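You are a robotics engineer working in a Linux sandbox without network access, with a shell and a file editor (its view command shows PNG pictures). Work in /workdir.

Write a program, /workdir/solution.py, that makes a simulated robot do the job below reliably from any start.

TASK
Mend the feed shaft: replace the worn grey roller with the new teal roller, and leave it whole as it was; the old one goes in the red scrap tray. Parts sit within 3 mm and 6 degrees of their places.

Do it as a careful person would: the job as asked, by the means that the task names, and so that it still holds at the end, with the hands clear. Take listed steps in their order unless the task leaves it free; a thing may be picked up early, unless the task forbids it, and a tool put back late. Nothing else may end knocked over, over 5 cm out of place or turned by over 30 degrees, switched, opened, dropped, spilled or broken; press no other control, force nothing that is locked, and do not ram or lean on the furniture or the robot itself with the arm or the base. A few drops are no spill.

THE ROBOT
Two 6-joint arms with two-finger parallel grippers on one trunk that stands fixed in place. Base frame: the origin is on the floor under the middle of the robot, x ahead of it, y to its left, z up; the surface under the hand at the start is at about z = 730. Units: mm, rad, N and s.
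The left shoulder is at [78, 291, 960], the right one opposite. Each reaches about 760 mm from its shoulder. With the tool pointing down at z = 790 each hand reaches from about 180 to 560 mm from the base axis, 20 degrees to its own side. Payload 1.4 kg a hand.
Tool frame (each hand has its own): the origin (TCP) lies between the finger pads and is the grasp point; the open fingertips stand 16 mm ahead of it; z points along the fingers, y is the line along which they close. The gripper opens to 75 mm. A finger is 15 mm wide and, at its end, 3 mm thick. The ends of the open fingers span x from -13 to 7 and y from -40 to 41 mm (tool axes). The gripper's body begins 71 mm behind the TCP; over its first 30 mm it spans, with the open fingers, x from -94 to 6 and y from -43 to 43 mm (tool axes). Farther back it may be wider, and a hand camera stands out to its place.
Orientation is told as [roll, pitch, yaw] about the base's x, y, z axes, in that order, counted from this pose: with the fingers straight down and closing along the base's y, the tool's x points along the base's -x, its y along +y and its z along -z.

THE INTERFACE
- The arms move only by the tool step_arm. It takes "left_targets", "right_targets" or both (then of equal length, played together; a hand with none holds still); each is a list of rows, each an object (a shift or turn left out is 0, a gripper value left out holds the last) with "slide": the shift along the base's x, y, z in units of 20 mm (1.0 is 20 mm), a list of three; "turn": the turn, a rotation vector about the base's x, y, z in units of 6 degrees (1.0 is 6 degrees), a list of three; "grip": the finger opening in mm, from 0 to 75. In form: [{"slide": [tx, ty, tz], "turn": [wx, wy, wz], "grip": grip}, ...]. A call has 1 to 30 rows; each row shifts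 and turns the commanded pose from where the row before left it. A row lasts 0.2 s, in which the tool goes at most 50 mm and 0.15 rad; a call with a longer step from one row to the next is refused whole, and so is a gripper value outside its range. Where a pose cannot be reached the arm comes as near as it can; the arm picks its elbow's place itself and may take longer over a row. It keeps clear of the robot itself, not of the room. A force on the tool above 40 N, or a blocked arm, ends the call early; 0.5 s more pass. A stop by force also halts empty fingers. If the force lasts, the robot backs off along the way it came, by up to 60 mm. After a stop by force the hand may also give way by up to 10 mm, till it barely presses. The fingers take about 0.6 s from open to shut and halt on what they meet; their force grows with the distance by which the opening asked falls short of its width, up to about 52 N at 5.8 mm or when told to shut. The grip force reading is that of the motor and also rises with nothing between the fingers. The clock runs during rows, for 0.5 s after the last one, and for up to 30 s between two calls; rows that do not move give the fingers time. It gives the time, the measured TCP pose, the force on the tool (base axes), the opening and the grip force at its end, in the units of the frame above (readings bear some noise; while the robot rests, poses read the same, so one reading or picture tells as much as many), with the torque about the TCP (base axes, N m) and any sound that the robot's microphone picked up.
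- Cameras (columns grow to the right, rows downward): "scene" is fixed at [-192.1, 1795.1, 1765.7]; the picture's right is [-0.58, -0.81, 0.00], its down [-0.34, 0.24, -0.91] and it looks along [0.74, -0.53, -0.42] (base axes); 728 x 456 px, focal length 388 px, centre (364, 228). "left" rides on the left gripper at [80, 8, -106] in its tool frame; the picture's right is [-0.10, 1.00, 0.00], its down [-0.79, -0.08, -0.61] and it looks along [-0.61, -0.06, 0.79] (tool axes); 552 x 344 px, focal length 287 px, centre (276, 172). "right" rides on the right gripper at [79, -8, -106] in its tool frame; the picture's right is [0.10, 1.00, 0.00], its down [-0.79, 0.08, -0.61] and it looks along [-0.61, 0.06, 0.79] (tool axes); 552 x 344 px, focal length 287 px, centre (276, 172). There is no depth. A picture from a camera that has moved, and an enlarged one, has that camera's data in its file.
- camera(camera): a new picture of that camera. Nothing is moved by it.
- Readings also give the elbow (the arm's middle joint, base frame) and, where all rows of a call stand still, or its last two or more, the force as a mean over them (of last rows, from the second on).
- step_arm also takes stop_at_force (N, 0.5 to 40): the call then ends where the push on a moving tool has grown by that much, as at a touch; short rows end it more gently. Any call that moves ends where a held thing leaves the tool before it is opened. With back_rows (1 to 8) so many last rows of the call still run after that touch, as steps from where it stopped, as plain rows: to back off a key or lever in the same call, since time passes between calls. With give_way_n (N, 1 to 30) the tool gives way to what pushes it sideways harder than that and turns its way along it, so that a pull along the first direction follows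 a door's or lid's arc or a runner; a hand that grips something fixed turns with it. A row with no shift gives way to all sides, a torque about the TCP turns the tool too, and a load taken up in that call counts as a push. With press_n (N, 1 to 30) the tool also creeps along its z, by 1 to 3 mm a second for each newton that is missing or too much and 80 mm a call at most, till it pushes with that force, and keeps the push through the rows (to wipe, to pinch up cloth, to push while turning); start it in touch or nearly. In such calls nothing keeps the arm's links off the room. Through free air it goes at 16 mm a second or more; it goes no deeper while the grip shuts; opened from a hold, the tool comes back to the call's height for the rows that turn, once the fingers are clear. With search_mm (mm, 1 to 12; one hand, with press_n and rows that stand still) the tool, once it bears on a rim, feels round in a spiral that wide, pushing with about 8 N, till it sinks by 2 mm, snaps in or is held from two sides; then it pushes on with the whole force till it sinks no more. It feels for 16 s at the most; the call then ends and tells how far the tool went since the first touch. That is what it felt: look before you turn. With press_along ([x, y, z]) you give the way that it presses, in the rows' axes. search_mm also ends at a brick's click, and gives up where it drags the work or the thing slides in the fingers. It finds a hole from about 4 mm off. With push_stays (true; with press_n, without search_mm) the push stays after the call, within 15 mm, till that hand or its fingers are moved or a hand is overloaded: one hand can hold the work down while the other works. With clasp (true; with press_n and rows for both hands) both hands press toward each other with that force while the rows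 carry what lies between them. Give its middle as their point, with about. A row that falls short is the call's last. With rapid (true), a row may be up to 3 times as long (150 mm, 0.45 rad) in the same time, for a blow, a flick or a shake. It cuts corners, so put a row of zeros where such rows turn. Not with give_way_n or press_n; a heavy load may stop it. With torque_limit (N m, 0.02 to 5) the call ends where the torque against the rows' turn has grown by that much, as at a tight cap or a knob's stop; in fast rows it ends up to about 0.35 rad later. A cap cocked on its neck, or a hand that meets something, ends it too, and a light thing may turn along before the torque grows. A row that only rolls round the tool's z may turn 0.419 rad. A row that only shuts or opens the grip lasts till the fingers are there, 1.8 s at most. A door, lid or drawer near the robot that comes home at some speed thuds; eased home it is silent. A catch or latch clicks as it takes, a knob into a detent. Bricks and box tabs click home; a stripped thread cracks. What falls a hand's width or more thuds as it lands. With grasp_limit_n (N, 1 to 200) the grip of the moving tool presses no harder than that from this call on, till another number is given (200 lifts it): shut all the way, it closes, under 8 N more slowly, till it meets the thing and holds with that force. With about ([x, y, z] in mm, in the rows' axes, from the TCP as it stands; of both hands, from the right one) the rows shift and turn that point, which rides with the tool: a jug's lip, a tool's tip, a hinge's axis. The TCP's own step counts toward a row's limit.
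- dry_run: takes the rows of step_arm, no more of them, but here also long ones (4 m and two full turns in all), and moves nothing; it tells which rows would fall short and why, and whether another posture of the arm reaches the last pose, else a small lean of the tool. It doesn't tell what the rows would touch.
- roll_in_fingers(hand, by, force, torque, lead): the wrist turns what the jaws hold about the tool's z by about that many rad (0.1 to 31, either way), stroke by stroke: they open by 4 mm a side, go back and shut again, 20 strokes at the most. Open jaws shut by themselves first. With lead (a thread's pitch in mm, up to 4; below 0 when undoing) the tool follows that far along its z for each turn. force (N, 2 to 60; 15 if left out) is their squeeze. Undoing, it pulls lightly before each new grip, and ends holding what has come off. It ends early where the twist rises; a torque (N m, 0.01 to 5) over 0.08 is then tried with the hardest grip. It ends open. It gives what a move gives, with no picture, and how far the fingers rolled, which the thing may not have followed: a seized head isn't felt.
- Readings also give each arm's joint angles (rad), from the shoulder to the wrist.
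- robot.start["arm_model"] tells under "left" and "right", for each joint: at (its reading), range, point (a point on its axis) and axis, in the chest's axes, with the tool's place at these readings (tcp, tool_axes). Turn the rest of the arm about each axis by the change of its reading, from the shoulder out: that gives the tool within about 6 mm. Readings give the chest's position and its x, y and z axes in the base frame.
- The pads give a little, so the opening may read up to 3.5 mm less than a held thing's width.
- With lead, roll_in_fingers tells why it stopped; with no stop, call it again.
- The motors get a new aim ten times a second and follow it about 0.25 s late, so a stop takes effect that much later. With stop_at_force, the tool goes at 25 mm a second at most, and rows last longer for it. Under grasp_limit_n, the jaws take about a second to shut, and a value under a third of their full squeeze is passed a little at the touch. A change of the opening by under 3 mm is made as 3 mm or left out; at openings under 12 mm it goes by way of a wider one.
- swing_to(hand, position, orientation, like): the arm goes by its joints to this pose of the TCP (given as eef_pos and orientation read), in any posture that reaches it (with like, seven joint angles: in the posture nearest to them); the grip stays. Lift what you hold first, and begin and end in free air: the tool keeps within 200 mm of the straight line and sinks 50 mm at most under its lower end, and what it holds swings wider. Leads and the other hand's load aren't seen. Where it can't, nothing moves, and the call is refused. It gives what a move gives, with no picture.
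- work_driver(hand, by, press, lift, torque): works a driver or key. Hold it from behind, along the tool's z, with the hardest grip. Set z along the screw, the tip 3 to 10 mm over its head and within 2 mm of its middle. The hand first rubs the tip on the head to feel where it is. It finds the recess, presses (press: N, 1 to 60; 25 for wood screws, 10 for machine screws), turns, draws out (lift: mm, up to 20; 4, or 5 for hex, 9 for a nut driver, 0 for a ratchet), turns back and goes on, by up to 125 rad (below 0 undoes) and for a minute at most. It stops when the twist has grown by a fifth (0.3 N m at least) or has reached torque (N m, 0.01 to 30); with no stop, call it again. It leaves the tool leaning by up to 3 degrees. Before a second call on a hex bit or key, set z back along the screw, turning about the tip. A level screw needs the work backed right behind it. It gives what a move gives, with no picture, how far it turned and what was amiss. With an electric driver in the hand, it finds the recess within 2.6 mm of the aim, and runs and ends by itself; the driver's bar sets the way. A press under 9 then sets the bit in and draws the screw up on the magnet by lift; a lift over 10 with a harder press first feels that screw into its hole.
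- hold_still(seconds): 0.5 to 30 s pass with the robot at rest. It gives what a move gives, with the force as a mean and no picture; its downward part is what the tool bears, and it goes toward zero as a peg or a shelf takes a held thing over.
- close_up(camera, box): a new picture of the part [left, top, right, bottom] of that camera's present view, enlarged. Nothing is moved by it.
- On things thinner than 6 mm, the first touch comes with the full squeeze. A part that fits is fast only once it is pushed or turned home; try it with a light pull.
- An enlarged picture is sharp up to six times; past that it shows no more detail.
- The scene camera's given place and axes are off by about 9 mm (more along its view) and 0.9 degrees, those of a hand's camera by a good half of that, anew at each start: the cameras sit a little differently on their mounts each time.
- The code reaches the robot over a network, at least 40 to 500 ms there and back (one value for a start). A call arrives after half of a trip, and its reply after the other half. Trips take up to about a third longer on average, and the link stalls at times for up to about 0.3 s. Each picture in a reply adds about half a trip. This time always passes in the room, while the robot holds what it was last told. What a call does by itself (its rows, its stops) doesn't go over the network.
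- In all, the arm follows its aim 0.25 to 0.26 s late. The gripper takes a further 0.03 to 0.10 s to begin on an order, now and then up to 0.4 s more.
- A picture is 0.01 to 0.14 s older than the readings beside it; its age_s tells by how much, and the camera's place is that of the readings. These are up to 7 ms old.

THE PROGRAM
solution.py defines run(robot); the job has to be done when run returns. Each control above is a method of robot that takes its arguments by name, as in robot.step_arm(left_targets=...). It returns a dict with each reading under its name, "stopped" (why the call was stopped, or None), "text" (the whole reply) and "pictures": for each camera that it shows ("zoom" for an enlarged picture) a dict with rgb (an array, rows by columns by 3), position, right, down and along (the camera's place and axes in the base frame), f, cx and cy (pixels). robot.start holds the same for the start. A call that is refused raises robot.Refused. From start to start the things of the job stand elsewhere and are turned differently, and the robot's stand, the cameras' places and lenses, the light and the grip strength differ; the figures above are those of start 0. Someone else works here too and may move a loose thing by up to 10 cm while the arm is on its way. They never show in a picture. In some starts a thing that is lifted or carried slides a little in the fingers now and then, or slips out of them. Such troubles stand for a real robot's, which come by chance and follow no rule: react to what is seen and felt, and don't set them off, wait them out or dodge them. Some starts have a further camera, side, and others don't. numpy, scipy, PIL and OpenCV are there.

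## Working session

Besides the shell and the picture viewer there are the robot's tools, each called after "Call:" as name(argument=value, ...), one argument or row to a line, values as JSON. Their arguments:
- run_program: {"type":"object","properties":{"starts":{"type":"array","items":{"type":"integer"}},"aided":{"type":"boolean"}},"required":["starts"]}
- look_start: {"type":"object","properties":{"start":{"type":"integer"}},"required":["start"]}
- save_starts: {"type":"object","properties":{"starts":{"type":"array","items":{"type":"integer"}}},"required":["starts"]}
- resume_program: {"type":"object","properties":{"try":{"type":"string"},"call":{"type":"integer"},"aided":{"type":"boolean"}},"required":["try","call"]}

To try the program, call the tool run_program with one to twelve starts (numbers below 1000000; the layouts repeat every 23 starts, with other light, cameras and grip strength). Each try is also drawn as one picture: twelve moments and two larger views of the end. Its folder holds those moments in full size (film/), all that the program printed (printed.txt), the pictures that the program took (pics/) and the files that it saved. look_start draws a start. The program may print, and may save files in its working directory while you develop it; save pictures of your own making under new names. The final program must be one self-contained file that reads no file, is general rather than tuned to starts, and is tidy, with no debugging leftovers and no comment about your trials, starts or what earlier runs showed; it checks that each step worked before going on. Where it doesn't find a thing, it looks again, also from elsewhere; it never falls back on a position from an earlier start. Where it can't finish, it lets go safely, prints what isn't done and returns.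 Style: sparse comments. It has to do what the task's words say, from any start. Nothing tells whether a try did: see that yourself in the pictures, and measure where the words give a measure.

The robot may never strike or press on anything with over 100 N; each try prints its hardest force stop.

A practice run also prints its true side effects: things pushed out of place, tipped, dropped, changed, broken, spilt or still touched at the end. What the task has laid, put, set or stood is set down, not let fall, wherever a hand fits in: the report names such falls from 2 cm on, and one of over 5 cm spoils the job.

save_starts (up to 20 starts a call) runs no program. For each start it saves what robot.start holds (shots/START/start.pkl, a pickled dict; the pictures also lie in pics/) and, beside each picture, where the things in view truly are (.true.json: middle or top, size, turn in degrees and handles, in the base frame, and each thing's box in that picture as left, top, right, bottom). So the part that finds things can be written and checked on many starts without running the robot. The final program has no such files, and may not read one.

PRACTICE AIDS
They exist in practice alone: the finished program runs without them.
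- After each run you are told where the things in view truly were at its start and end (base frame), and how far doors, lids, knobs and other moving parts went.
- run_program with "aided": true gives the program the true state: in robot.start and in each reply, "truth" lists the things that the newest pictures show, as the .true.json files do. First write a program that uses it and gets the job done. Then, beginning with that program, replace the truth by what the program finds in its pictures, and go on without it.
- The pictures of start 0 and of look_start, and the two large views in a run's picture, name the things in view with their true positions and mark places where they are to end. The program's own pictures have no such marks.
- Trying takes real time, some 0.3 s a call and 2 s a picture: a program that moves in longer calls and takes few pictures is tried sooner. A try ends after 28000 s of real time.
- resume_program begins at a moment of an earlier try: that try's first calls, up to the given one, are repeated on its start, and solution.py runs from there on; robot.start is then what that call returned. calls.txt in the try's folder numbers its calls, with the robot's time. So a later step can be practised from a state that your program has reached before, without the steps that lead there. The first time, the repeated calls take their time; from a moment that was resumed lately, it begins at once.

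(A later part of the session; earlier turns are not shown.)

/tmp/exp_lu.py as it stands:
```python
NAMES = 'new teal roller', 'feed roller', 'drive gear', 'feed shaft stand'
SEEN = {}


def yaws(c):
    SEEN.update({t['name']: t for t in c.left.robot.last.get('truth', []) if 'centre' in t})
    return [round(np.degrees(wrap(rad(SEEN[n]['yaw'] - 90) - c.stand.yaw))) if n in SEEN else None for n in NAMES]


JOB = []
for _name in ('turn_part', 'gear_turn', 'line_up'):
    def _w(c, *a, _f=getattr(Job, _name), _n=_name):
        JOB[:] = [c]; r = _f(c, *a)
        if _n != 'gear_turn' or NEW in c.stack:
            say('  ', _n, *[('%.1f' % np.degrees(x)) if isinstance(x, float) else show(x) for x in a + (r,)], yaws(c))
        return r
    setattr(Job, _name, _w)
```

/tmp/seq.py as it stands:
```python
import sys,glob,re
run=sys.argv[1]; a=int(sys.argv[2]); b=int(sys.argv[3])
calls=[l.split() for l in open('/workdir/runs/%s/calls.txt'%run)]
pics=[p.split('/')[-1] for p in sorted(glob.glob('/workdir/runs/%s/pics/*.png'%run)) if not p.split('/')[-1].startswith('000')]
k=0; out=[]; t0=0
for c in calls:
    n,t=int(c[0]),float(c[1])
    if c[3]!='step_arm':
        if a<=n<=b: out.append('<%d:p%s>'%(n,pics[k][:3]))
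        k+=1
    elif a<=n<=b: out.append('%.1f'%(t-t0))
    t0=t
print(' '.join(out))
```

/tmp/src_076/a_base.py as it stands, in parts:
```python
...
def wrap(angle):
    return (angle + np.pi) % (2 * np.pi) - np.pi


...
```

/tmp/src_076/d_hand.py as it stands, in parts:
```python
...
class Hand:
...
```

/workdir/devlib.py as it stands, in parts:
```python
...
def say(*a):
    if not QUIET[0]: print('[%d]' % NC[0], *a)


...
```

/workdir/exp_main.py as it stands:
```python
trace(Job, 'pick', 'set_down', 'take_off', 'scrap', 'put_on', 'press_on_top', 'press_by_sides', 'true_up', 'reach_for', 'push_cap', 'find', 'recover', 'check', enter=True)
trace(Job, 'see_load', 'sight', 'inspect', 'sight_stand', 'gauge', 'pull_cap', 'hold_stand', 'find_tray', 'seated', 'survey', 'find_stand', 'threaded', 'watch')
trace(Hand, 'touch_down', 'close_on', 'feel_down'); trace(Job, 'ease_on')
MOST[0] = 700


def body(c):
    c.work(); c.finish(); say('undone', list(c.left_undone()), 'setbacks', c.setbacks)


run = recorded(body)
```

```bash
cd /workdir && python3 /tmp/seq.py 076_start144 300 580 | fold -w 220; head -3 runs/076_start144/calls.txt; cat runs/076_start144/printed.txt | head; ls runs/076_start144
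```

```text
<300:p342> 2.0 1.8 1.7 1.7 1.8 1.7 3.6 1.7 1.6 1.9 <311:p354> 3.7 2.8 <314:p357> 1.7 <316:p359> 1.7 3.0 4.3 <320:p363> 1.5 1.6 0.9 1.6 2.5 3.0 1.6 1.9 1.6 4.4 3.1 <332:p376> 1.7 1.5 2.5 1.2 2.4 1.6 2.0 2.7 <341:p385> 1.7
 <343:p388> 1.6 2.9 4.3 <347:p392> 1.5 1.6 0.9 1.6 2.5 4.2 1.6 2.0 1.4 4.3 3.2 <359:p405> 1.5 1.5 2.6 1.1 2.1 1.5 2.0 1.3 3.2 4.3 <370:p416> 1.7 1.6 0.9 1.6 2.5 3.2 1.5 2.0 4.3 2.9 <381:p428> 1.7 <383:p430> 1.4 <385:p432
> 1.5 3.0 4.4 <389:p436> 1.6 1.5 0.9 1.6 2.5 2.6 1.5 2.0 1.4 4.4 3.3 <401:p449> 1.5 1.6 0.9 1.5 3.3 1.1 2.4 1.5 2.0 2.8 <412:p460> 1.8 <414:p462> 1.6 3.0 4.3 <418:p467> 1.6 1.5 1.0 1.5 2.5 3.8 1.5 2.0 1.4 4.3 3.2 <430:p4
79> 1.6 1.5 2.5 1.1 1.6 1.6 1.9 1.4 3.1 4.5 <441:p491> 1.8 1.5 0.9 1.6 0.9 1.6 2.7 2.8 1.5 2.0 4.3 3.0 <454:p504> 1.9 <456:p507> 1.3 <458:p509> 1.5 3.0 4.3 <462:p513> 1.6 1.5 2.6 2.1 1.6 2.0 1.3 4.4 3.1 <472:p523> 1.5 1.
6 3.0 1.1 2.4 1.5 2.0 2.8 <481:p533> 1.8 <483:p535> 1.5 3.0 4.3 <487:p539> 1.5 1.5 1.0 1.6 2.5 3.7 1.6 1.9 1.4 4.4 3.1 <499:p551> 1.6 1.6 2.5 1.1 1.6 1.5 1.9 1.4 3.1 4.4 <510:p563> 1.9 1.5 0.9 1.6 0.9 1.5 2.6 2.7 1.6 1.9
 4.4 2.9 <523:p576> 1.8 <525:p578> 1.3 <527:p580> 1.8 <529:p583> 1.7 <531:p585> 1.6 3.0 4.4 <535:p589> 1.6 1.5 1.0 1.5 2.7 1.6 2.1 1.9 4.4 3.0 <546:p600> 1.8 <548:p602> 1.5 2.9 4.4 <552:p606> 1.4 1.6 2.7 1.6 1.9 1.9 4.4 
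2.9 <561:p616> 1.8 <563:p618> 2.8 <565:p620> 1.3 1.5 1.1 1.6 1.1 1.3 1.2 1.3 1.1 1.4 1.1 1.4 1.7
1 3.0 s step_arm
2 4.5 s step_arm
3 4.7 s camera
Not done: the keyed parts may not be in line with the shaft's flat
calls.txt
film
film.png
pics
printed.txt
solution.py
```

```bash
cd /workdir && cat > /tmp/m1.py <<'E'
import sys,glob,cv2,numpy as np
run=sys.argv[1]; cols=int(sys.argv[2]); ims=[]
for n in sys.argv[3:]:
    f=glob.glob(f'runs/{run}/pics/{n}_*.png')[0]; im=cv2.imread(f)[::-1,::-1]; im=np.ascontiguousarray(im[:,146:406]); im=(255*(im/255.)**.75).astype('u1')
    cv2.putText(im,n,(3,16),0,.6,(0,0,255),2); ims.append(im)
while len(ims)%cols: ims.append(0*ims[0])
cv2.imwrite('/tmp/m1.png',np.vstack([np.hstack(ims[i:i+cols]) for i in range(0,len(ims),cols)]))
E
python3 /tmp/m1.py 076_start144 7 357 363 376 385 392 405 416 428 436 449 460 467 479 491 504 513 523 533 539 551 563 576 583 589 600 606 616 618
```

```text
(no output)
```

View /tmp/m1.png

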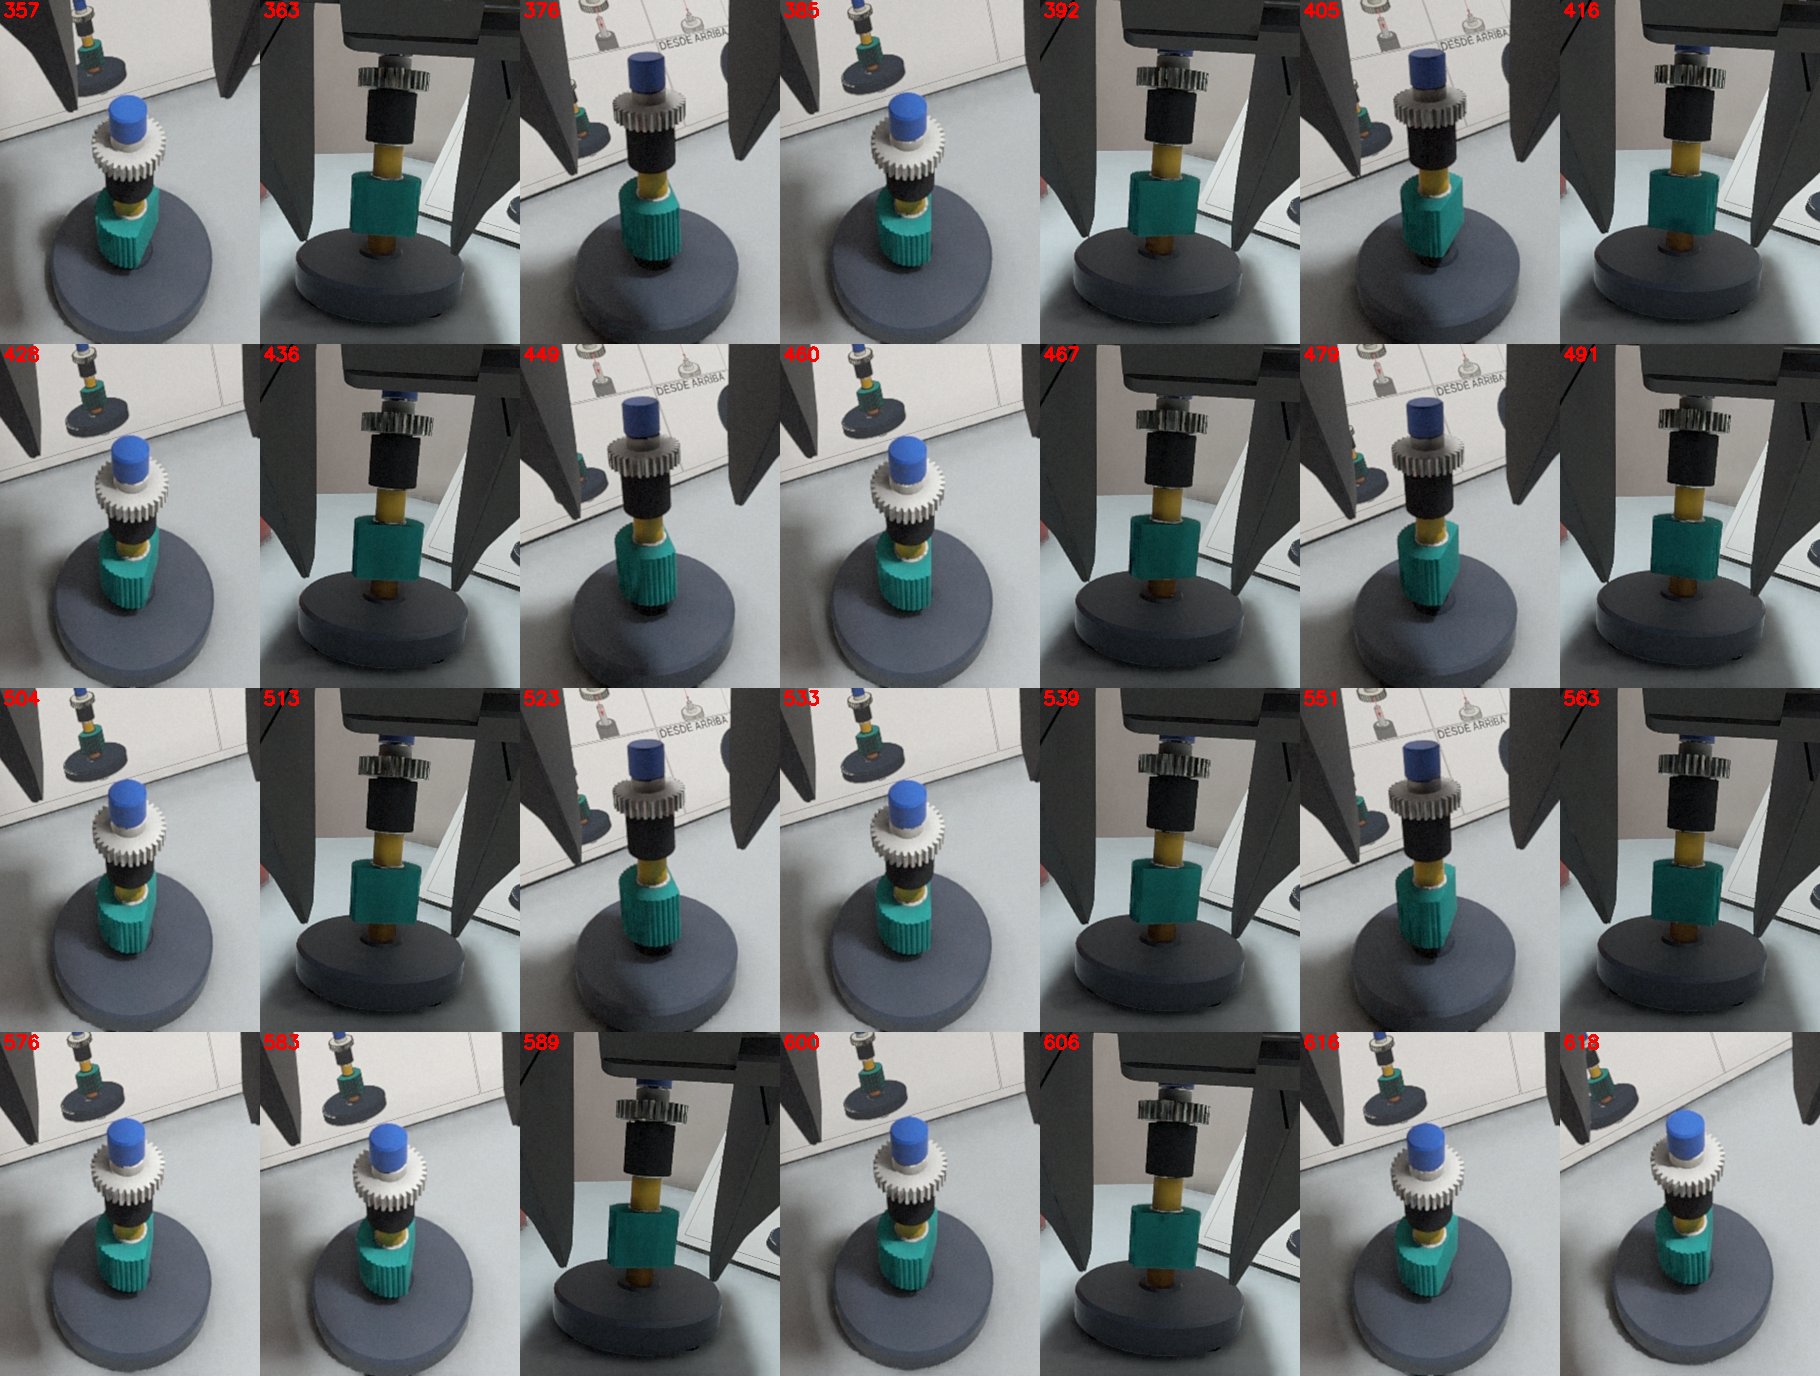

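```bash
cd /workdir && cat > /tmp/exp_w.py <<'E'


_wind = Hand.wind


def wind(h, place):
    c = h.robot.job; a = np.degrees(wrap((h.pose * h.held).yaw - c.stand.yaw)); y0 = yaws(c)
    _wind(h, place); p = h.pose * h.held
    say('     wind', h.side, '%.1f -> %.1f (want %.1f)' % (a, *np.degrees([wrap(p.yaw - c.stand.yaw), wrap(place.yaw - c.stand.yaw)])), 'off', (p.p - place.p).round(1), y0, yaws(c), 'gap', h.gap, 'F', h.force.round(0), 'z', SEEN['drive gear']['centre'][2], SEEN['new teal roller']['centre'][2])


Hand.wind = wind
E
cat /tmp/exp_lu.py /tmp/exp_w.py > exp2.py; echo -e "\n" >> exp2.py; cat exp_main.py >> exp2.py; ./build.sh devlib.py exp2.py; cat /tmp/post.sh
```

```text
#!/bin/bash
# post.sh NNN: makes log.txt the printed.txt of that batch
for d in /workdir/runs/$1_*; do [ -f $d/log.txt ] && cp $d/log.txt $d/printed.txt; done
```

Call:
run_program(
  starts=[144,153,167,163],
  aided=true,
)

```text
start 144: the program ran to its end; ended at 1018 s after 576 calls; force stops 0; side effects: none; picture: runs/077_start144/film.png
truly, at the start (base frame, mm): feed shaft stand middle [513.0, 86.0, 792.0], turned -44.0 degrees; new teal roller middle [388.0, -211.0, 754.0], turned -142.0 degrees; shaft spacer middle [513.0, 86.0, 798.0], turned -44.0 degrees; feed roller middle [513.0, 86.0, 819.0], turned -44.0 degrees; drive gear middle [513.0, 86.0, 839.0], turned -44.0 degrees; retaining cap middle [513.0, 86.0, 854.0], turned -44.0 degrees; worn grey roller middle [515.0, 89.0, 775.0], turned -44.0 degrees; scrap top [440.0, 284.0, 734.0], turned -126.0 degrees; roller board middle [426.0, -188.0, 734.0], turned -72.0 degrees; red scrap tray middle [440.0, 284.0, 746.0], turned -126.0 degrees
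truly, at the end (base frame, mm): feed shaft stand middle [513.0, 88.0, 792.0], turned -42.0 degrees; bronze bush middle [513.0, 88.0, 755.0], turned -41.0 degrees; new teal roller middle [515.0, 91.0, 775.0], turned -39.0 degrees; shaft spacer middle [513.0, 88.0, 798.0], turned -39.0 degrees; feed roller middle [513.0, 88.0, 819.0], turned -39.0 degrees; drive gear middle [512.0, 88.0, 839.0], turned -61.0 degrees; retaining cap middle [513.0, 88.0, 854.0], turned -38.0 degrees; worn grey roller middle [442.0, 290.0, 749.0], turned -2.0 degrees; scrap top [441.0, 284.0, 734.0], turned -126.0 degrees; red scrap tray middle [441.0, 284.0, 746.0], turned -126.0 degrees; roller board middle [426.0, -188.0, 734.0], turned -72.0 degrees
[576] undone ["the keyed parts may not be in line with the shaft's flat"] setbacks 0

start 153: the program ran to its end; ended at 919 s after 500 calls; force stops 0; side effects: none; picture: runs/077_start153/film.png
truly, at the start (base frame, mm): feed shaft stand middle [470.0, 191.0, 792.0], turned -55.0 degrees; new teal roller middle [450.0, -90.0, 754.0], turned 39.0 degrees; shaft spacer middle [470.0, 191.0, 798.0], turned -55.0 degrees; feed roller middle [470.0, 191.0, 819.0], turned -55.0 degrees; drive gear middle [470.0, 191.0, 839.0], turned -55.0 degrees; retaining cap middle [470.0, 191.0, 854.0], turned -55.0 degrees; worn grey roller middle [473.0, 193.0, 775.0], turned -55.0 degrees; scrap top [521.0, 351.0, 734.0], turned -72.0 degrees; roller board middle [502.0, -15.0, 734.0], turned -82.0 degrees; red scrap tray middle [521.0, 351.0, 746.0], turned -72.0 degrees
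truly, at the end (base frame, mm): feed shaft stand middle [470.0, 191.0, 792.0], turned -55.0 degrees; new teal roller middle [473.0, 193.0, 775.0], turned -52.0 degrees; shaft spacer middle [470.0, 191.0, 798.0], turned -103.0 degrees; feed roller middle [470.0, 191.0, 819.0], turned -56.0 degrees; drive gear middle [470.0, 191.0, 839.0], turned -51.0 degrees; retaining cap middle [470.0, 191.0, 854.0], turned -57.0 degrees; worn grey roller middle [523.0, 355.0, 749.0], turned 6.0 degrees; scrap top [523.0, 351.0, 734.0], turned -72.0 degrees; red scrap tray middle [523.0, 351.0, 746.0], turned -72.0 degrees
Setback: the spacer isn't where it was
Setback: the shaft is out of reach
[500] undone [] setbacks 2

start 167: the program ran to its end; ended at 847 s after 487 calls; force stops 0; side effects: none; picture: runs/077_start167/film.png
truly, at the start (base frame, mm): feed shaft stand middle [513.0, 86.0, 792.0], turned -44.0 degrees; new teal roller middle [388.0, -211.0, 754.0], turned -142.0 degrees; shaft spacer middle [513.0, 86.0, 798.0], turned -44.0 degrees; feed roller middle [513.0, 86.0, 819.0], turned -44.0 degrees; drive gear middle [513.0, 86.0, 839.0], turned -44.0 degrees; retaining cap middle [513.0, 86.0, 854.0], turned -44.0 degrees; worn grey roller middle [515.0, 89.0, 775.0], turned -44.0 degrees; scrap top [440.0, 284.0, 734.0], turned -126.0 degrees; red scrap tray middle [440.0, 284.0, 746.0], turned -126.0 degrees; roller board middle [426.0, -188.0, 734.0], turned -72.0 degrees
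truly, at the end (base frame, mm): feed shaft stand middle [513.0, 87.0, 792.0], turned -44.0 degrees; bronze bush middle [513.0, 87.0, 755.0], turned -60.0 degrees; new teal roller middle [515.0, 90.0, 775.0], turned -43.0 degrees; shaft spacer middle [513.0, 87.0, 798.0], turned -43.0 degrees; feed roller middle [513.0, 87.0, 819.0], turned -43.0 degrees; drive gear middle [513.0, 87.0, 839.0], turned -46.0 degrees; retaining cap middle [513.0, 87.0, 854.0], turned -43.0 degrees; worn grey roller middle [437.0, 289.0, 749.0], turned -2.0 degrees; scrap top [442.0, 284.0, 734.0], turned -126.0 degrees; red scrap tray middle [442.0, 284.0, 746.0], turned -126.0 degrees; roller board middle [426.0, -188.0, 734.0], turned -72.0 degrees
[487] undone [] setbacks 0

start 163: the program ran to its end; ended at 682 s after 453 calls; force stops 0; side effects: none; picture: runs/077_start163/film.png
truly, at the start (base frame, mm): feed shaft stand middle [419.0, -61.0, 792.0], turned -51.0 degrees; new teal roller middle [602.0, -52.0, 754.0], turned 120.0 degrees; shaft spacer middle [419.0, -61.0, 798.0], turned -51.0 degrees; feed roller middle [419.0, -61.0, 819.0], turned -51.0 degrees; drive gear middle [419.0, -61.0, 839.0], turned -51.0 degrees; retaining cap middle [419.0, -61.0, 854.0], turned -51.0 degrees; worn grey roller middle [422.0, -58.0, 775.0], turned -51.0 degrees; scrap top [302.0, 103.0, 734.0], turned -43.0 degrees; red scrap tray middle [302.0, 103.0, 746.0], turned -43.0 degrees; roller board middle [614.0, -139.0, 734.0], turned -32.0 degrees
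truly, at the end (base frame, mm): feed shaft stand middle [419.0, -60.0, 792.0], turned -50.0 degrees; bronze bush middle [420.0, -60.0, 755.0], turned -59.0 degrees; new teal roller middle [422.0, -58.0, 775.0], turned -51.0 degrees; shaft spacer middle [419.0, -60.0, 798.0], turned -51.0 degrees; feed roller middle [419.0, -60.0, 819.0], turned -51.0 degrees; drive gear middle [419.0, -60.0, 839.0], turned -51.0 degrees; retaining cap middle [419.0, -60.0, 854.0], turned -32.0 degrees; worn grey roller middle [305.0, 109.0, 749.0], turned -55.0 degrees; scrap top [303.0, 101.0, 734.0], turned -43.0 degrees; red scrap tray middle [303.0, 101.0, 746.0], turned -43.0 degrees
Setback: the fingers missed the cap
[453] undone [] setbacks 1
```

```bash
cd /workdir; for s in 144 153 167 163; do echo == $s; awk '/check/{f=1} f||/Setback/' runs/077_start$s/log.txt | grep -v "sight_stand\|reach_for" | cut -c1-200; done
```

```text
== 144
[307] check
[310]    flat_turn 0.6
[312]    flat_turn 2.1
[322]      wind right 1.4 -> 21.5 (want 22.0) off [ 1.2 -1.  -0.4] [1, 0, -2, -1] [21, 20, 19, -1] gap 35.3 F [-6. -4.  1.] z 839.0 775.0
[324]    turn_part teal 1.4 22.0 None [21, 20, 18, -1]
[332]      wind left 0.0 -> 0.0 (want 0.0) off [-0.2 -0.4 -1.3] [21, 21, 18, -1] [21, 21, 18, -1] gap 33.5 F [ 2. -2. -0.] z 839.0 775.0
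[333]      wind left 0.0 -> -16.7 (want -17.0) off [-0.1  0.6 -0.5] [21, 21, 18, -1] [20, 20, 2, -1] gap 33.5 F [-3.  1. -0.] z 840.0 775.0
[335]    turn_part gear 0 -17.0 None [20, 20, 2, -1]
[337]    flat_turn 19.7
[339]    flat_turn 10.3
[347]      wind right 15.0 -> -21.3 (want -22.0) off [-0.8  0.  -0.1] [21, 21, 3, -1] [-16, -15, -27, -1] gap 35.3 F [-2. -2.  2.] z 839.0 775.0
[349]    turn_part teal 15.0 -22.0 None [-14, -14, -27, -1]
[359]      wind left -0.0 -> -0.0 (want 0.0) off [-0.4  0.1 -1.1] [-14, -14, -27, -1] [-14, -14, -28, -1] gap 32.9 F [-3.  1. -0.] z 840.0 775.0
[360]      wind left -0.0 -> 5.2 (want 6.0) off [-0.9 -1.  -1.2] [-14, -14, -28, -1] [-14, -14, -22, -1] gap 32.8 F [-2.  0.  0.] z 840.0 775.0
[362]    turn_part gear 0 6.0 None [-14, -14, -23, -1]
[372]      wind right -22.0 -> -0.5 (want 0.0) off [ 0.4 -1.3  0.3] [-13, -13, -22, -1] [9, 8, -1, -1] gap 35.3 F [-0.  0.  1.] z 840.0 776.0
[374]    turn_part teal -22.0 0 None [9, 8, 0, -1]
[377]    flat_turn 9.3
[379]    flat_turn 11.2
[381]    gear_turn View 0 0.9 [9, 8, 0, -1]
[391]      wind right 10.2 -> 21.5 (want 22.0) off [ 1.1 -1.2 -0.1] [9, 8, 0, -1] [20, 20, 11, -1] gap 35.3 F [1. 0. 0.] z 839.0 776.0
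[393]    turn_part teal 10.2 22.0 None [20, 20, 11, -1]
[401]      wind left -0.0 -> 0.1 (want 0.0) off [-0.2 -0.1 -1.5] [20, 20, 11, -1] [20, 20, 11, -1] gap 33.5 F [ 4. -2.  1.] z 839.0 775.0
[402]      wind left 0.1 -> -16.7 (want -17.0) off [ 0.1  0.7 -0.6] [20, 20, 11, -1] [20, 20, -6, -1] gap 33.5 F [-3.  2. -0.] z 840.0 775.0
[404]    turn_part gear 0 -17.0 None [20, 20, -6, -1]
[406]    flat_turn -7.3
[408]    flat_turn 5.1
[420]      wind right -1.1 -> -21.9 (want -22.0) off [-0.1  0.6 -0.2] [20, 20, -6, -1] [-1, 0, -24, -1] gap 35.3 F [-3. -3.  2.] z 839.0 775.0
[422]    turn_part teal -1.1 -22.0 None [-1, -1, -24, -1]
[432]      wind left 0.0 -> 0.1 (want 0.0) off [-0.   0.2 -1.2] [-1, -1, -22, -1] [-1, -1, -22, -1] gap 33.5 F [-2.  1.  0.] z 840.0 775.0
[433]      wind left 0.1 -> 5.6 (want 6.0) off [-0.6 -0.7 -1.3] [-1, -1, -22, -1] [-1, -1, -16, -1] gap 33.5 F [ 0.  0. -1.] z 840.0 775.0
[435]    turn_part gear 0 6.0 None [-1, -1, -16, -1]
[445]      wind right -22.0 -> -0.6 (want 0.0) off [ 0.3 -1.9 -0.5] [0, 0, -15, -1] [22, 22, 6, -1] gap 35.3 F [1. 0. 4.] z 839.0 775.0
[447]    turn_part teal -22.0 0 None [22, 22, 6, -1]
[450]    flat_turn 7.3
[452]    flat_turn 20.2
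[454]    gear_turn View 0 -3.5 [22, 22, 6, -1]
[464]      wind right 13.8 -> 20.9 (want 22.0) off [ 0.9 -1.  -0.2] [22, 22, 7, -1] [29, 29, 14, -1] gap 35.3 F [3. 1. 1.] z 839.0 775.0
[466]    turn_part teal 13.8 22.0 None [29, 29, 11, -1]
[474]      wind left 0.0 -> 0.0 (want 0.0) off [-0.3 -0.4 -1.5] [29, 29, 11, -1] [28, 28, 11, -1] gap 33.7 F [0. 0. 1.] z 840.0 775.0
[475]      wind left 0.0 -> -16.4 (want -17.0) off [-0.3  0.5 -1.2] [28, 28, 11, -1] [28, 28, -6, -1] gap 33.7 F [ 1. -2.  0.] z 840.0 775.0
[477]    turn_part gear 0 -17.0 None [28, 28, -6, -1]
[479]    flat_turn 13.4
[481]    flat_turn 3.4
[489]      wind right 8.4 -> -21.2 (want -22.0) off [-0.3  0.3 -0. ] [28, 28, -6, -1] [-2, -1, -27, -1] gap 35.3 F [-4. -5.  1.] z 839.0 775.0
[491]    turn_part teal 8.4 -22.0 None [-2, -1, -27, -1]
[501]      wind left 0.0 -> -0.0 (want 0.0) off [-0.4 -0.8 -1.3] [-2, -1, -26, -1] [-2, -1, -25, -1] gap 33.3 F [ 2. -1.  0.] z 839.0 775.0
[502]      wind left -0.0 -> 5.3 (want 6.0) off [-0.9 -0.4 -1.4] [-2, -1, -25, -1] [-2, -1, -22, -1] gap 33.1 F [ 3. -2.  0.] z 839.0 775.0
[504]    turn_part gear 0 6.0 None [-2, -2, -23, -1]
[514]      wind right -22.0 -> -0.8 (want 0.0) off [ 0.4 -2.  -0.9] [-1, -1, -22, -1] [20, 20, -1, -1] gap 35.3 F [-3. -2. -0.] z 839.0 775.0
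[516]    turn_part teal -22.0 0 None [20, 20, -1, -1]
[519]    flat_turn 20.4
[521]    flat_turn 5.6
[523]    gear_turn View 0 0.4 [20, 20, -1, -1]
[523] true_up
[525]    flat_turn 23.9
[527]    flat_turn -3.7
[537]      wind right 10.1 -> 0.4 (want 0.0) off [-0.  -0.3 -0.6] [21, 21, -1, -1] [11, 11, -11, -1] gap 35.3 F [3. 1. 2.] z 839.0 775.0
[539]    turn_part teal 10.1 0 None [11, 11, -11, -1]
[542]    flat_turn 12.6
[544]    flat_turn 4.8
[554]      wind right 8.7 -> 0.7 (want 0.0) off [-0.7  1.1  0.5] [10, 10, -11, -1] [2, 2, -20, -1] gap 35.3 F [-2. -3.  0.] z 839.0 775.0
[556]    turn_part teal 8.7 0 None [2, 2, -20, -1]
[559]    flat_turn 3.1
[561]    flat_turn 2.7
[561]    line_up False [2, 2, -20, -1]
[563]    find_tray  [429.76 294.73 734.  ] q [] F [ 4. -0.  1.] gap 53.1
[576] undone ["the keyed parts may not be in line with the shaft's flat"] setbacks 0
[576] cpu 37 MB 317
== 153
Setback: the spacer isn't where it was
[347] check
[350]    flat_turn -0.5
[352]    flat_turn -0.6
Setback: the shaft is out of reach
[352] recover
[361]    find_stand  <[466.6 181.5 730.1] tilt [0.  0.5] yaw -146> [525.58 341.52 734.  ] 5 q [0.96 0.89]
[361] check
[363]    flat_turn 0.1
[365]    flat_turn -0.3
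[372]      wind left -0.1 -> 21.3 (want 22.0) off [-1.   0.3 -0.3] [0, 1, 0, 1] [22, 19, 18, 1] gap 35.3 F [-4.  1.  2.] z 839.0 775.0
[374]    turn_part teal -0.1 22.0 None [22, 19, 18, 1]
[381]      wind left 0.0 -> 0.0 (want 0.0) off [-0.3 -0.1 -1. ] [22, 19, 19, 1] [22, 19, 19, 1] gap 33.7 F [ 3. -1.  0.] z 839.0 775.0
[382]      wind left 0.0 -> -16.7 (want -17.0) off [ 0.6  1.  -1.3] [22, 19, 19, 1] [20, 13, 2, 1] gap 33.7 F [-3. -0.  0.] z 839.0 775.0
[384]    turn_part gear 0 -17.0 None [20, 13, 2, 1]
[386]    flat_turn 17.6
[388]    flat_turn 17.5
[395]      wind left 17.5 -> -21.4 (want -22.0) off [-0.2 -1.3 -0.8] [20, 13, 2, 1] [-19, -23, -25, 1] gap 35.3 F [-2. -2.  6.] z 839.0 775.0
[397]    turn_part teal 17.5 -22.0 None [-19, -23, -25, 1]
[404]      wind left 0.0 -> -0.0 (want 0.0) off [ 0.1  0.3 -1.1] [-19, -23, -24, 1] [-19, -23, -24, 1] gap 33.0 F [ 3. -2. -2.] z 839.0 775.0
[405]      wind left -0.0 -> 5.2 (want 6.0) off [-1.1 -0.9 -0.9] [-19, -23, -24, 1] [-19, -23, -22, 1] gap 32.8 F [ 3. -1. -0.] z 839.0 775.0
[407]    turn_part gear 0 6.0 None [-19, -23, -22, 1]
[416]      wind left -22.0 -> -0.6 (want 0.0) off [-0.1 -0.4  0.3] [-19, -22, -22, 1] [3, -5, -4, 1] gap 35.3 F [-3.  2.  1.] z 839.0 775.0
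[418]    turn_part teal -22.0 0 None [3, -5, -4, 1]
[420]    flat_turn 1.5
[422]    flat_turn 1.3
[424]    gear_turn View 0 -5.3 [3, -5, -4, 1]
[433]      wind left 1.4 -> 21.2 (want 22.0) off [-0.6 -0.5 -0.1] [3, -4, -3, 1] [23, 16, 17, 1] gap 35.3 F [-2.  1.  2.] z 839.0 775.0
[435]    turn_part teal 1.4 22.0 None [23, 16, 17, 1]
[442]      wind left 0.0 -> -0.2 (want 0.0) off [-0.1 -0.2 -1.5] [23, 16, 17, 1] [23, 16, 17, 1] gap 33.7 F [ 1. -1. -0.] z 839.0 775.0
[443]      wind left -0.2 -> -16.8 (want -17.0) off [ 0.9  0.1 -1.2] [23, 16, 17, 1] [20, 9, 1, 1] gap 33.7 F [-1.  0.  0.] z 839.0 775.0
[445]    turn_part gear 0 -17.0 None [20, 10, 1, 1]
[447]    flat_turn 16.8
[449]    flat_turn 17.7
[456]      wind left 17.2 -> -21.3 (want -22.0) off [0.4 0.1 0.1] [20, 10, 1, 1] [-18, -23, -24, 1] gap 35.1 F [0. 0. 3.] z 839.0 775.0
[458]    turn_part teal 17.2 -22.0 None [-17, -22, -23, 1]
[467]      wind left 0.0 -> -0.1 (want 0.0) off [-0.2 -0.7 -1.2] [-17, -22, -23, 1] [-17, -22, -23, 1] gap 33.0 F [-1.  1.  0.] z 839.0 775.0
[468]      wind left -0.1 -> 5.2 (want 6.0) off [-0.5 -1.5 -0.9] [-17, -22, -23, 1] [-17, -22, -17, 1] gap 33.0 F [-2.  0. -0.] z 840.0 775.0
[470]    turn_part gear 0 6.0 None [-17, -22, -17, 1]
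[477]      wind left -22.0 -> -0.7 (want 0.0) off [-0.7 -1.3  0.4] [-17, -22, -18, 1] [4, 0, 5, 1] gap 35.3 F [-0.  1.  1.] z 839.0 775.0
[479]    turn_part teal -22.0 0 None [4, 0, 5, 1]
[481]    flat_turn 2.8
[483]    flat_turn 2.1
[485]    gear_turn View 0 3.1 [4, 0, 5, 1]
[485]    line_up True [4, 0, 5, 1]
[487]    find_tray  [526.35 337.06 734.  ] q [] F [-0. -0. -1.] gap 55.3
[500] undone [] setbacks 2
[500] cpu 39 MB 310
== 167
[329] check
[332]    flat_turn -1.7
[334]    flat_turn -0.7
[344]      wind right -1.2 -> 21.2 (want 22.0) off [ 0.8 -1.  -0.3] [0, 4, 0, -1] [22, 26, 22, -1] gap 35.3 F [-5. -5.  2.] z 839.0 775.0
[346]    turn_part teal -1.2 22.0 None [22, 25, 21, -1]
[354]      wind left 0.0 -> 0.1 (want 0.0) off [-0.   0.3 -1.2] [22, 25, 21, -1] [22, 25, 21, -1] gap 33.6 F [ 3. -1.  2.] z 839.0 775.0
[355]      wind left 0.1 -> -16.5 (want -17.0) off [ 0.4  1.  -1.2] [22, 25, 21, -1] [22, 25, 6, -1] gap 33.4 F [-4.  1.  1.] z 840.0 775.0
[357]    turn_part gear 0 -17.0 None [22, 25, 6, -1]
[359]    flat_turn 6.3
[361]    flat_turn 11.0
[371]      wind right 8.7 -> -21.5 (want -22.0) off [-1.  -0.4  0.2] [22, 22, 4, -1] [-8, -6, -23, -1] gap 35.3 F [-1. -1.  1.] z 839.0 775.0
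[373]    turn_part teal 8.7 -22.0 None [-8, -6, -23, -1]
[381]      wind left 0.0 -> -0.1 (want 0.0) off [-0.  -0.4 -1. ] [-8, -6, -23, -1] [-8, -6, -23, -1] gap 33.4 F [ 3. -1. -0.] z 839.0 775.0
[382]      wind left -0.1 -> 5.7 (want 6.0) off [-0.3 -0.6 -0.9] [-8, -6, -23, -1] [-7, -5, -17, -1] gap 33.4 F [ 3. -1.  0.] z 839.0 775.0
[384]    turn_part gear 0 6.0 None [-7, -5, -17, -1]
[394]      wind right -22.0 -> -1.2 (want 0.0) off [ 0.2 -1.5 -0.8] [-7, -6, -18, -1] [14, 15, 3, -1] gap 35.3 F [0. 1. 3.] z 839.0 775.0
[396]    turn_part teal -22.0 0 None [14, 15, 3, -1]
[399]    flat_turn 15.1
[401]    flat_turn 16.0
[403]    gear_turn View 0 4.0 [14, 15, 3, -1]
[415]      wind right 15.5 -> 20.9 (want 22.0) off [ 1.1 -1.5 -0. ] [14, 14, 2, -1] [19, 19, 7, -1] gap 35.3 F [-4. -3.  0.] z 839.0 775.0
[417]    turn_part teal 15.5 22.0 None [19, 19, 7, -1]
[425]      wind left 0.0 -> -0.2 (want 0.0) off [ 0.  -0.  -1.2] [19, 19, 4, -1] [19, 19, 4, -1] gap 33.1 F [ 3. -2.  2.] z 839.0 775.0
[426]      wind left -0.2 -> -16.7 (want -17.0) off [ 0.6  1.4 -0.6] [19, 19, 4, -1] [17, 14, -13, -1] gap 33.1 F [-1. -0.  1.] z 840.0 775.0
[428]    turn_part gear 0 -17.0 None [17, 14, -12, -1]
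[430]    flat_turn 18.3
[432]    flat_turn 14.2
[440]      wind right 16.2 -> -21.4 (want -22.0) off [-0.5 -0.5  0. ] [16, 14, -12, -1] [-21, -21, -31, -1] gap 35.3 F [-2. -2.  2.] z 839.0 775.0
[442]    turn_part teal 16.2 -22.0 None [-21, -20, -31, -1]
[452]      wind left -0.0 -> 0.0 (want 0.0) off [ 0.  -0.3 -1.3] [-21, -20, -31, -1] [-21, -20, -31, -1] gap 32.4 F [-4.  2. -1.] z 839.0 775.0
[453]      wind left 0.0 -> 5.4 (want 6.0) off [-0.2 -0.5 -1. ] [-21, -20, -31, -1] [-21, -20, -26, -1] gap 32.4 F [ 0.  1. -0.] z 839.0 775.0
[455]    turn_part gear 0 6.0 None [-21, -20, -25, -1]
[463]      wind right -22.0 -> -0.6 (want 0.0) off [ 0.6  0.4 -0. ] [-21, -20, -24, -1] [0, 1, -2, -1] gap 35.3 F [3. 2. 2.] z 839.0 775.0
[465]    turn_part teal -22.0 0 None [0, 0, -3, -1]
[468]    flat_turn 0.6
[470]    flat_turn 2.0
[472]    gear_turn View 0 -2.3 [0, 0, -3, -1]
[472]    line_up True [0, 0, -3, -1]
[474]    find_tray  [422.89 294.99 734.  ] q [] F [2. 0. 1.] gap 52.6
[487] undone [] setbacks 0
[487] cpu 34 MB 312
== 163
Setback: the fingers missed the cap
[368] check
[371]    flat_turn -1.3
[373]    flat_turn -1.4
[383]      wind right -1.4 -> 21.0 (want 22.0) off [-1.1 -0.6 -0.2] [0, 0, 0, 1] [22, 23, 23, 1] gap 35.3 F [-4. -2.  4.] z 839.0 775.0
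[385]    turn_part teal -1.4 22.0 None [22, 23, 22, 1]
[392]      wind right -0.0 -> -0.1 (want 0.0) off [ 0.4 -0.6 -1.1] [22, 23, 22, 1] [22, 23, 22, 1] gap 33.2 F [ 1.  1. -1.] z 839.0 775.0
[393]      wind right -0.1 -> -16.5 (want -17.0) off [ 0.5  0.7 -1.1] [22, 23, 22, 1] [18, 15, 5, 1] gap 33.2 F [4. 2. 0.] z 839.0 775.0
[395]    turn_part gear 0 -17.0 None [18, 16, 6, 1]
[398]    flat_turn 17.3
[400]    flat_turn 16.2
[410]      wind right 16.7 -> -21.7 (want -22.0) off [-1.  -1.1 -0.3] [17, 16, 6, 1] [-21, -21, -26, 1] gap 35.1 F [-3. -4.  5.] z 839.0 775.0
[412]    turn_part teal 16.7 -22.0 None [-21, -21, -25, 1]
[419]      wind right -0.0 -> 0.0 (want 0.0) off [-0.2  0.4 -1.1] [-21, -21, -26, 1] [-21, -21, -26, 1] gap 32.9 F [ 0. -0. -0.] z 839.0 775.0
[420]      wind right 0.0 -> 5.6 (want 6.0) off [ 0.6 -0.6 -0.6] [-21, -21, -26, 1] [-21, -21, -21, 1] gap 32.9 F [-1.  0.  0.] z 840.0 775.0
[422]    turn_part gear 0 6.0 None [-21, -21, -21, 1]
[429]      wind right -22.0 -> -0.4 (want 0.0) off [ 0.7 -0.6 -0.4] [-21, -21, -21, 1] [0, 0, 0, 1] gap 35.3 F [-3. -2.  2.] z 839.0 775.0
[431]    turn_part teal -22.0 0 None [0, 0, 0, 1]
[434]    flat_turn -0.6
[436]    flat_turn -0.7
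[438]    gear_turn View 0 -0.2 [0, 0, 0, 1]
[438]    line_up True [0, 0, 0, 1]
[440]    find_tray  [297.71 108.47 734.  ] q [] F [ 1. -1.  1.] gap 35.7
[453] undone [] setbacks 1
[453] cpu 36 MB 308
```

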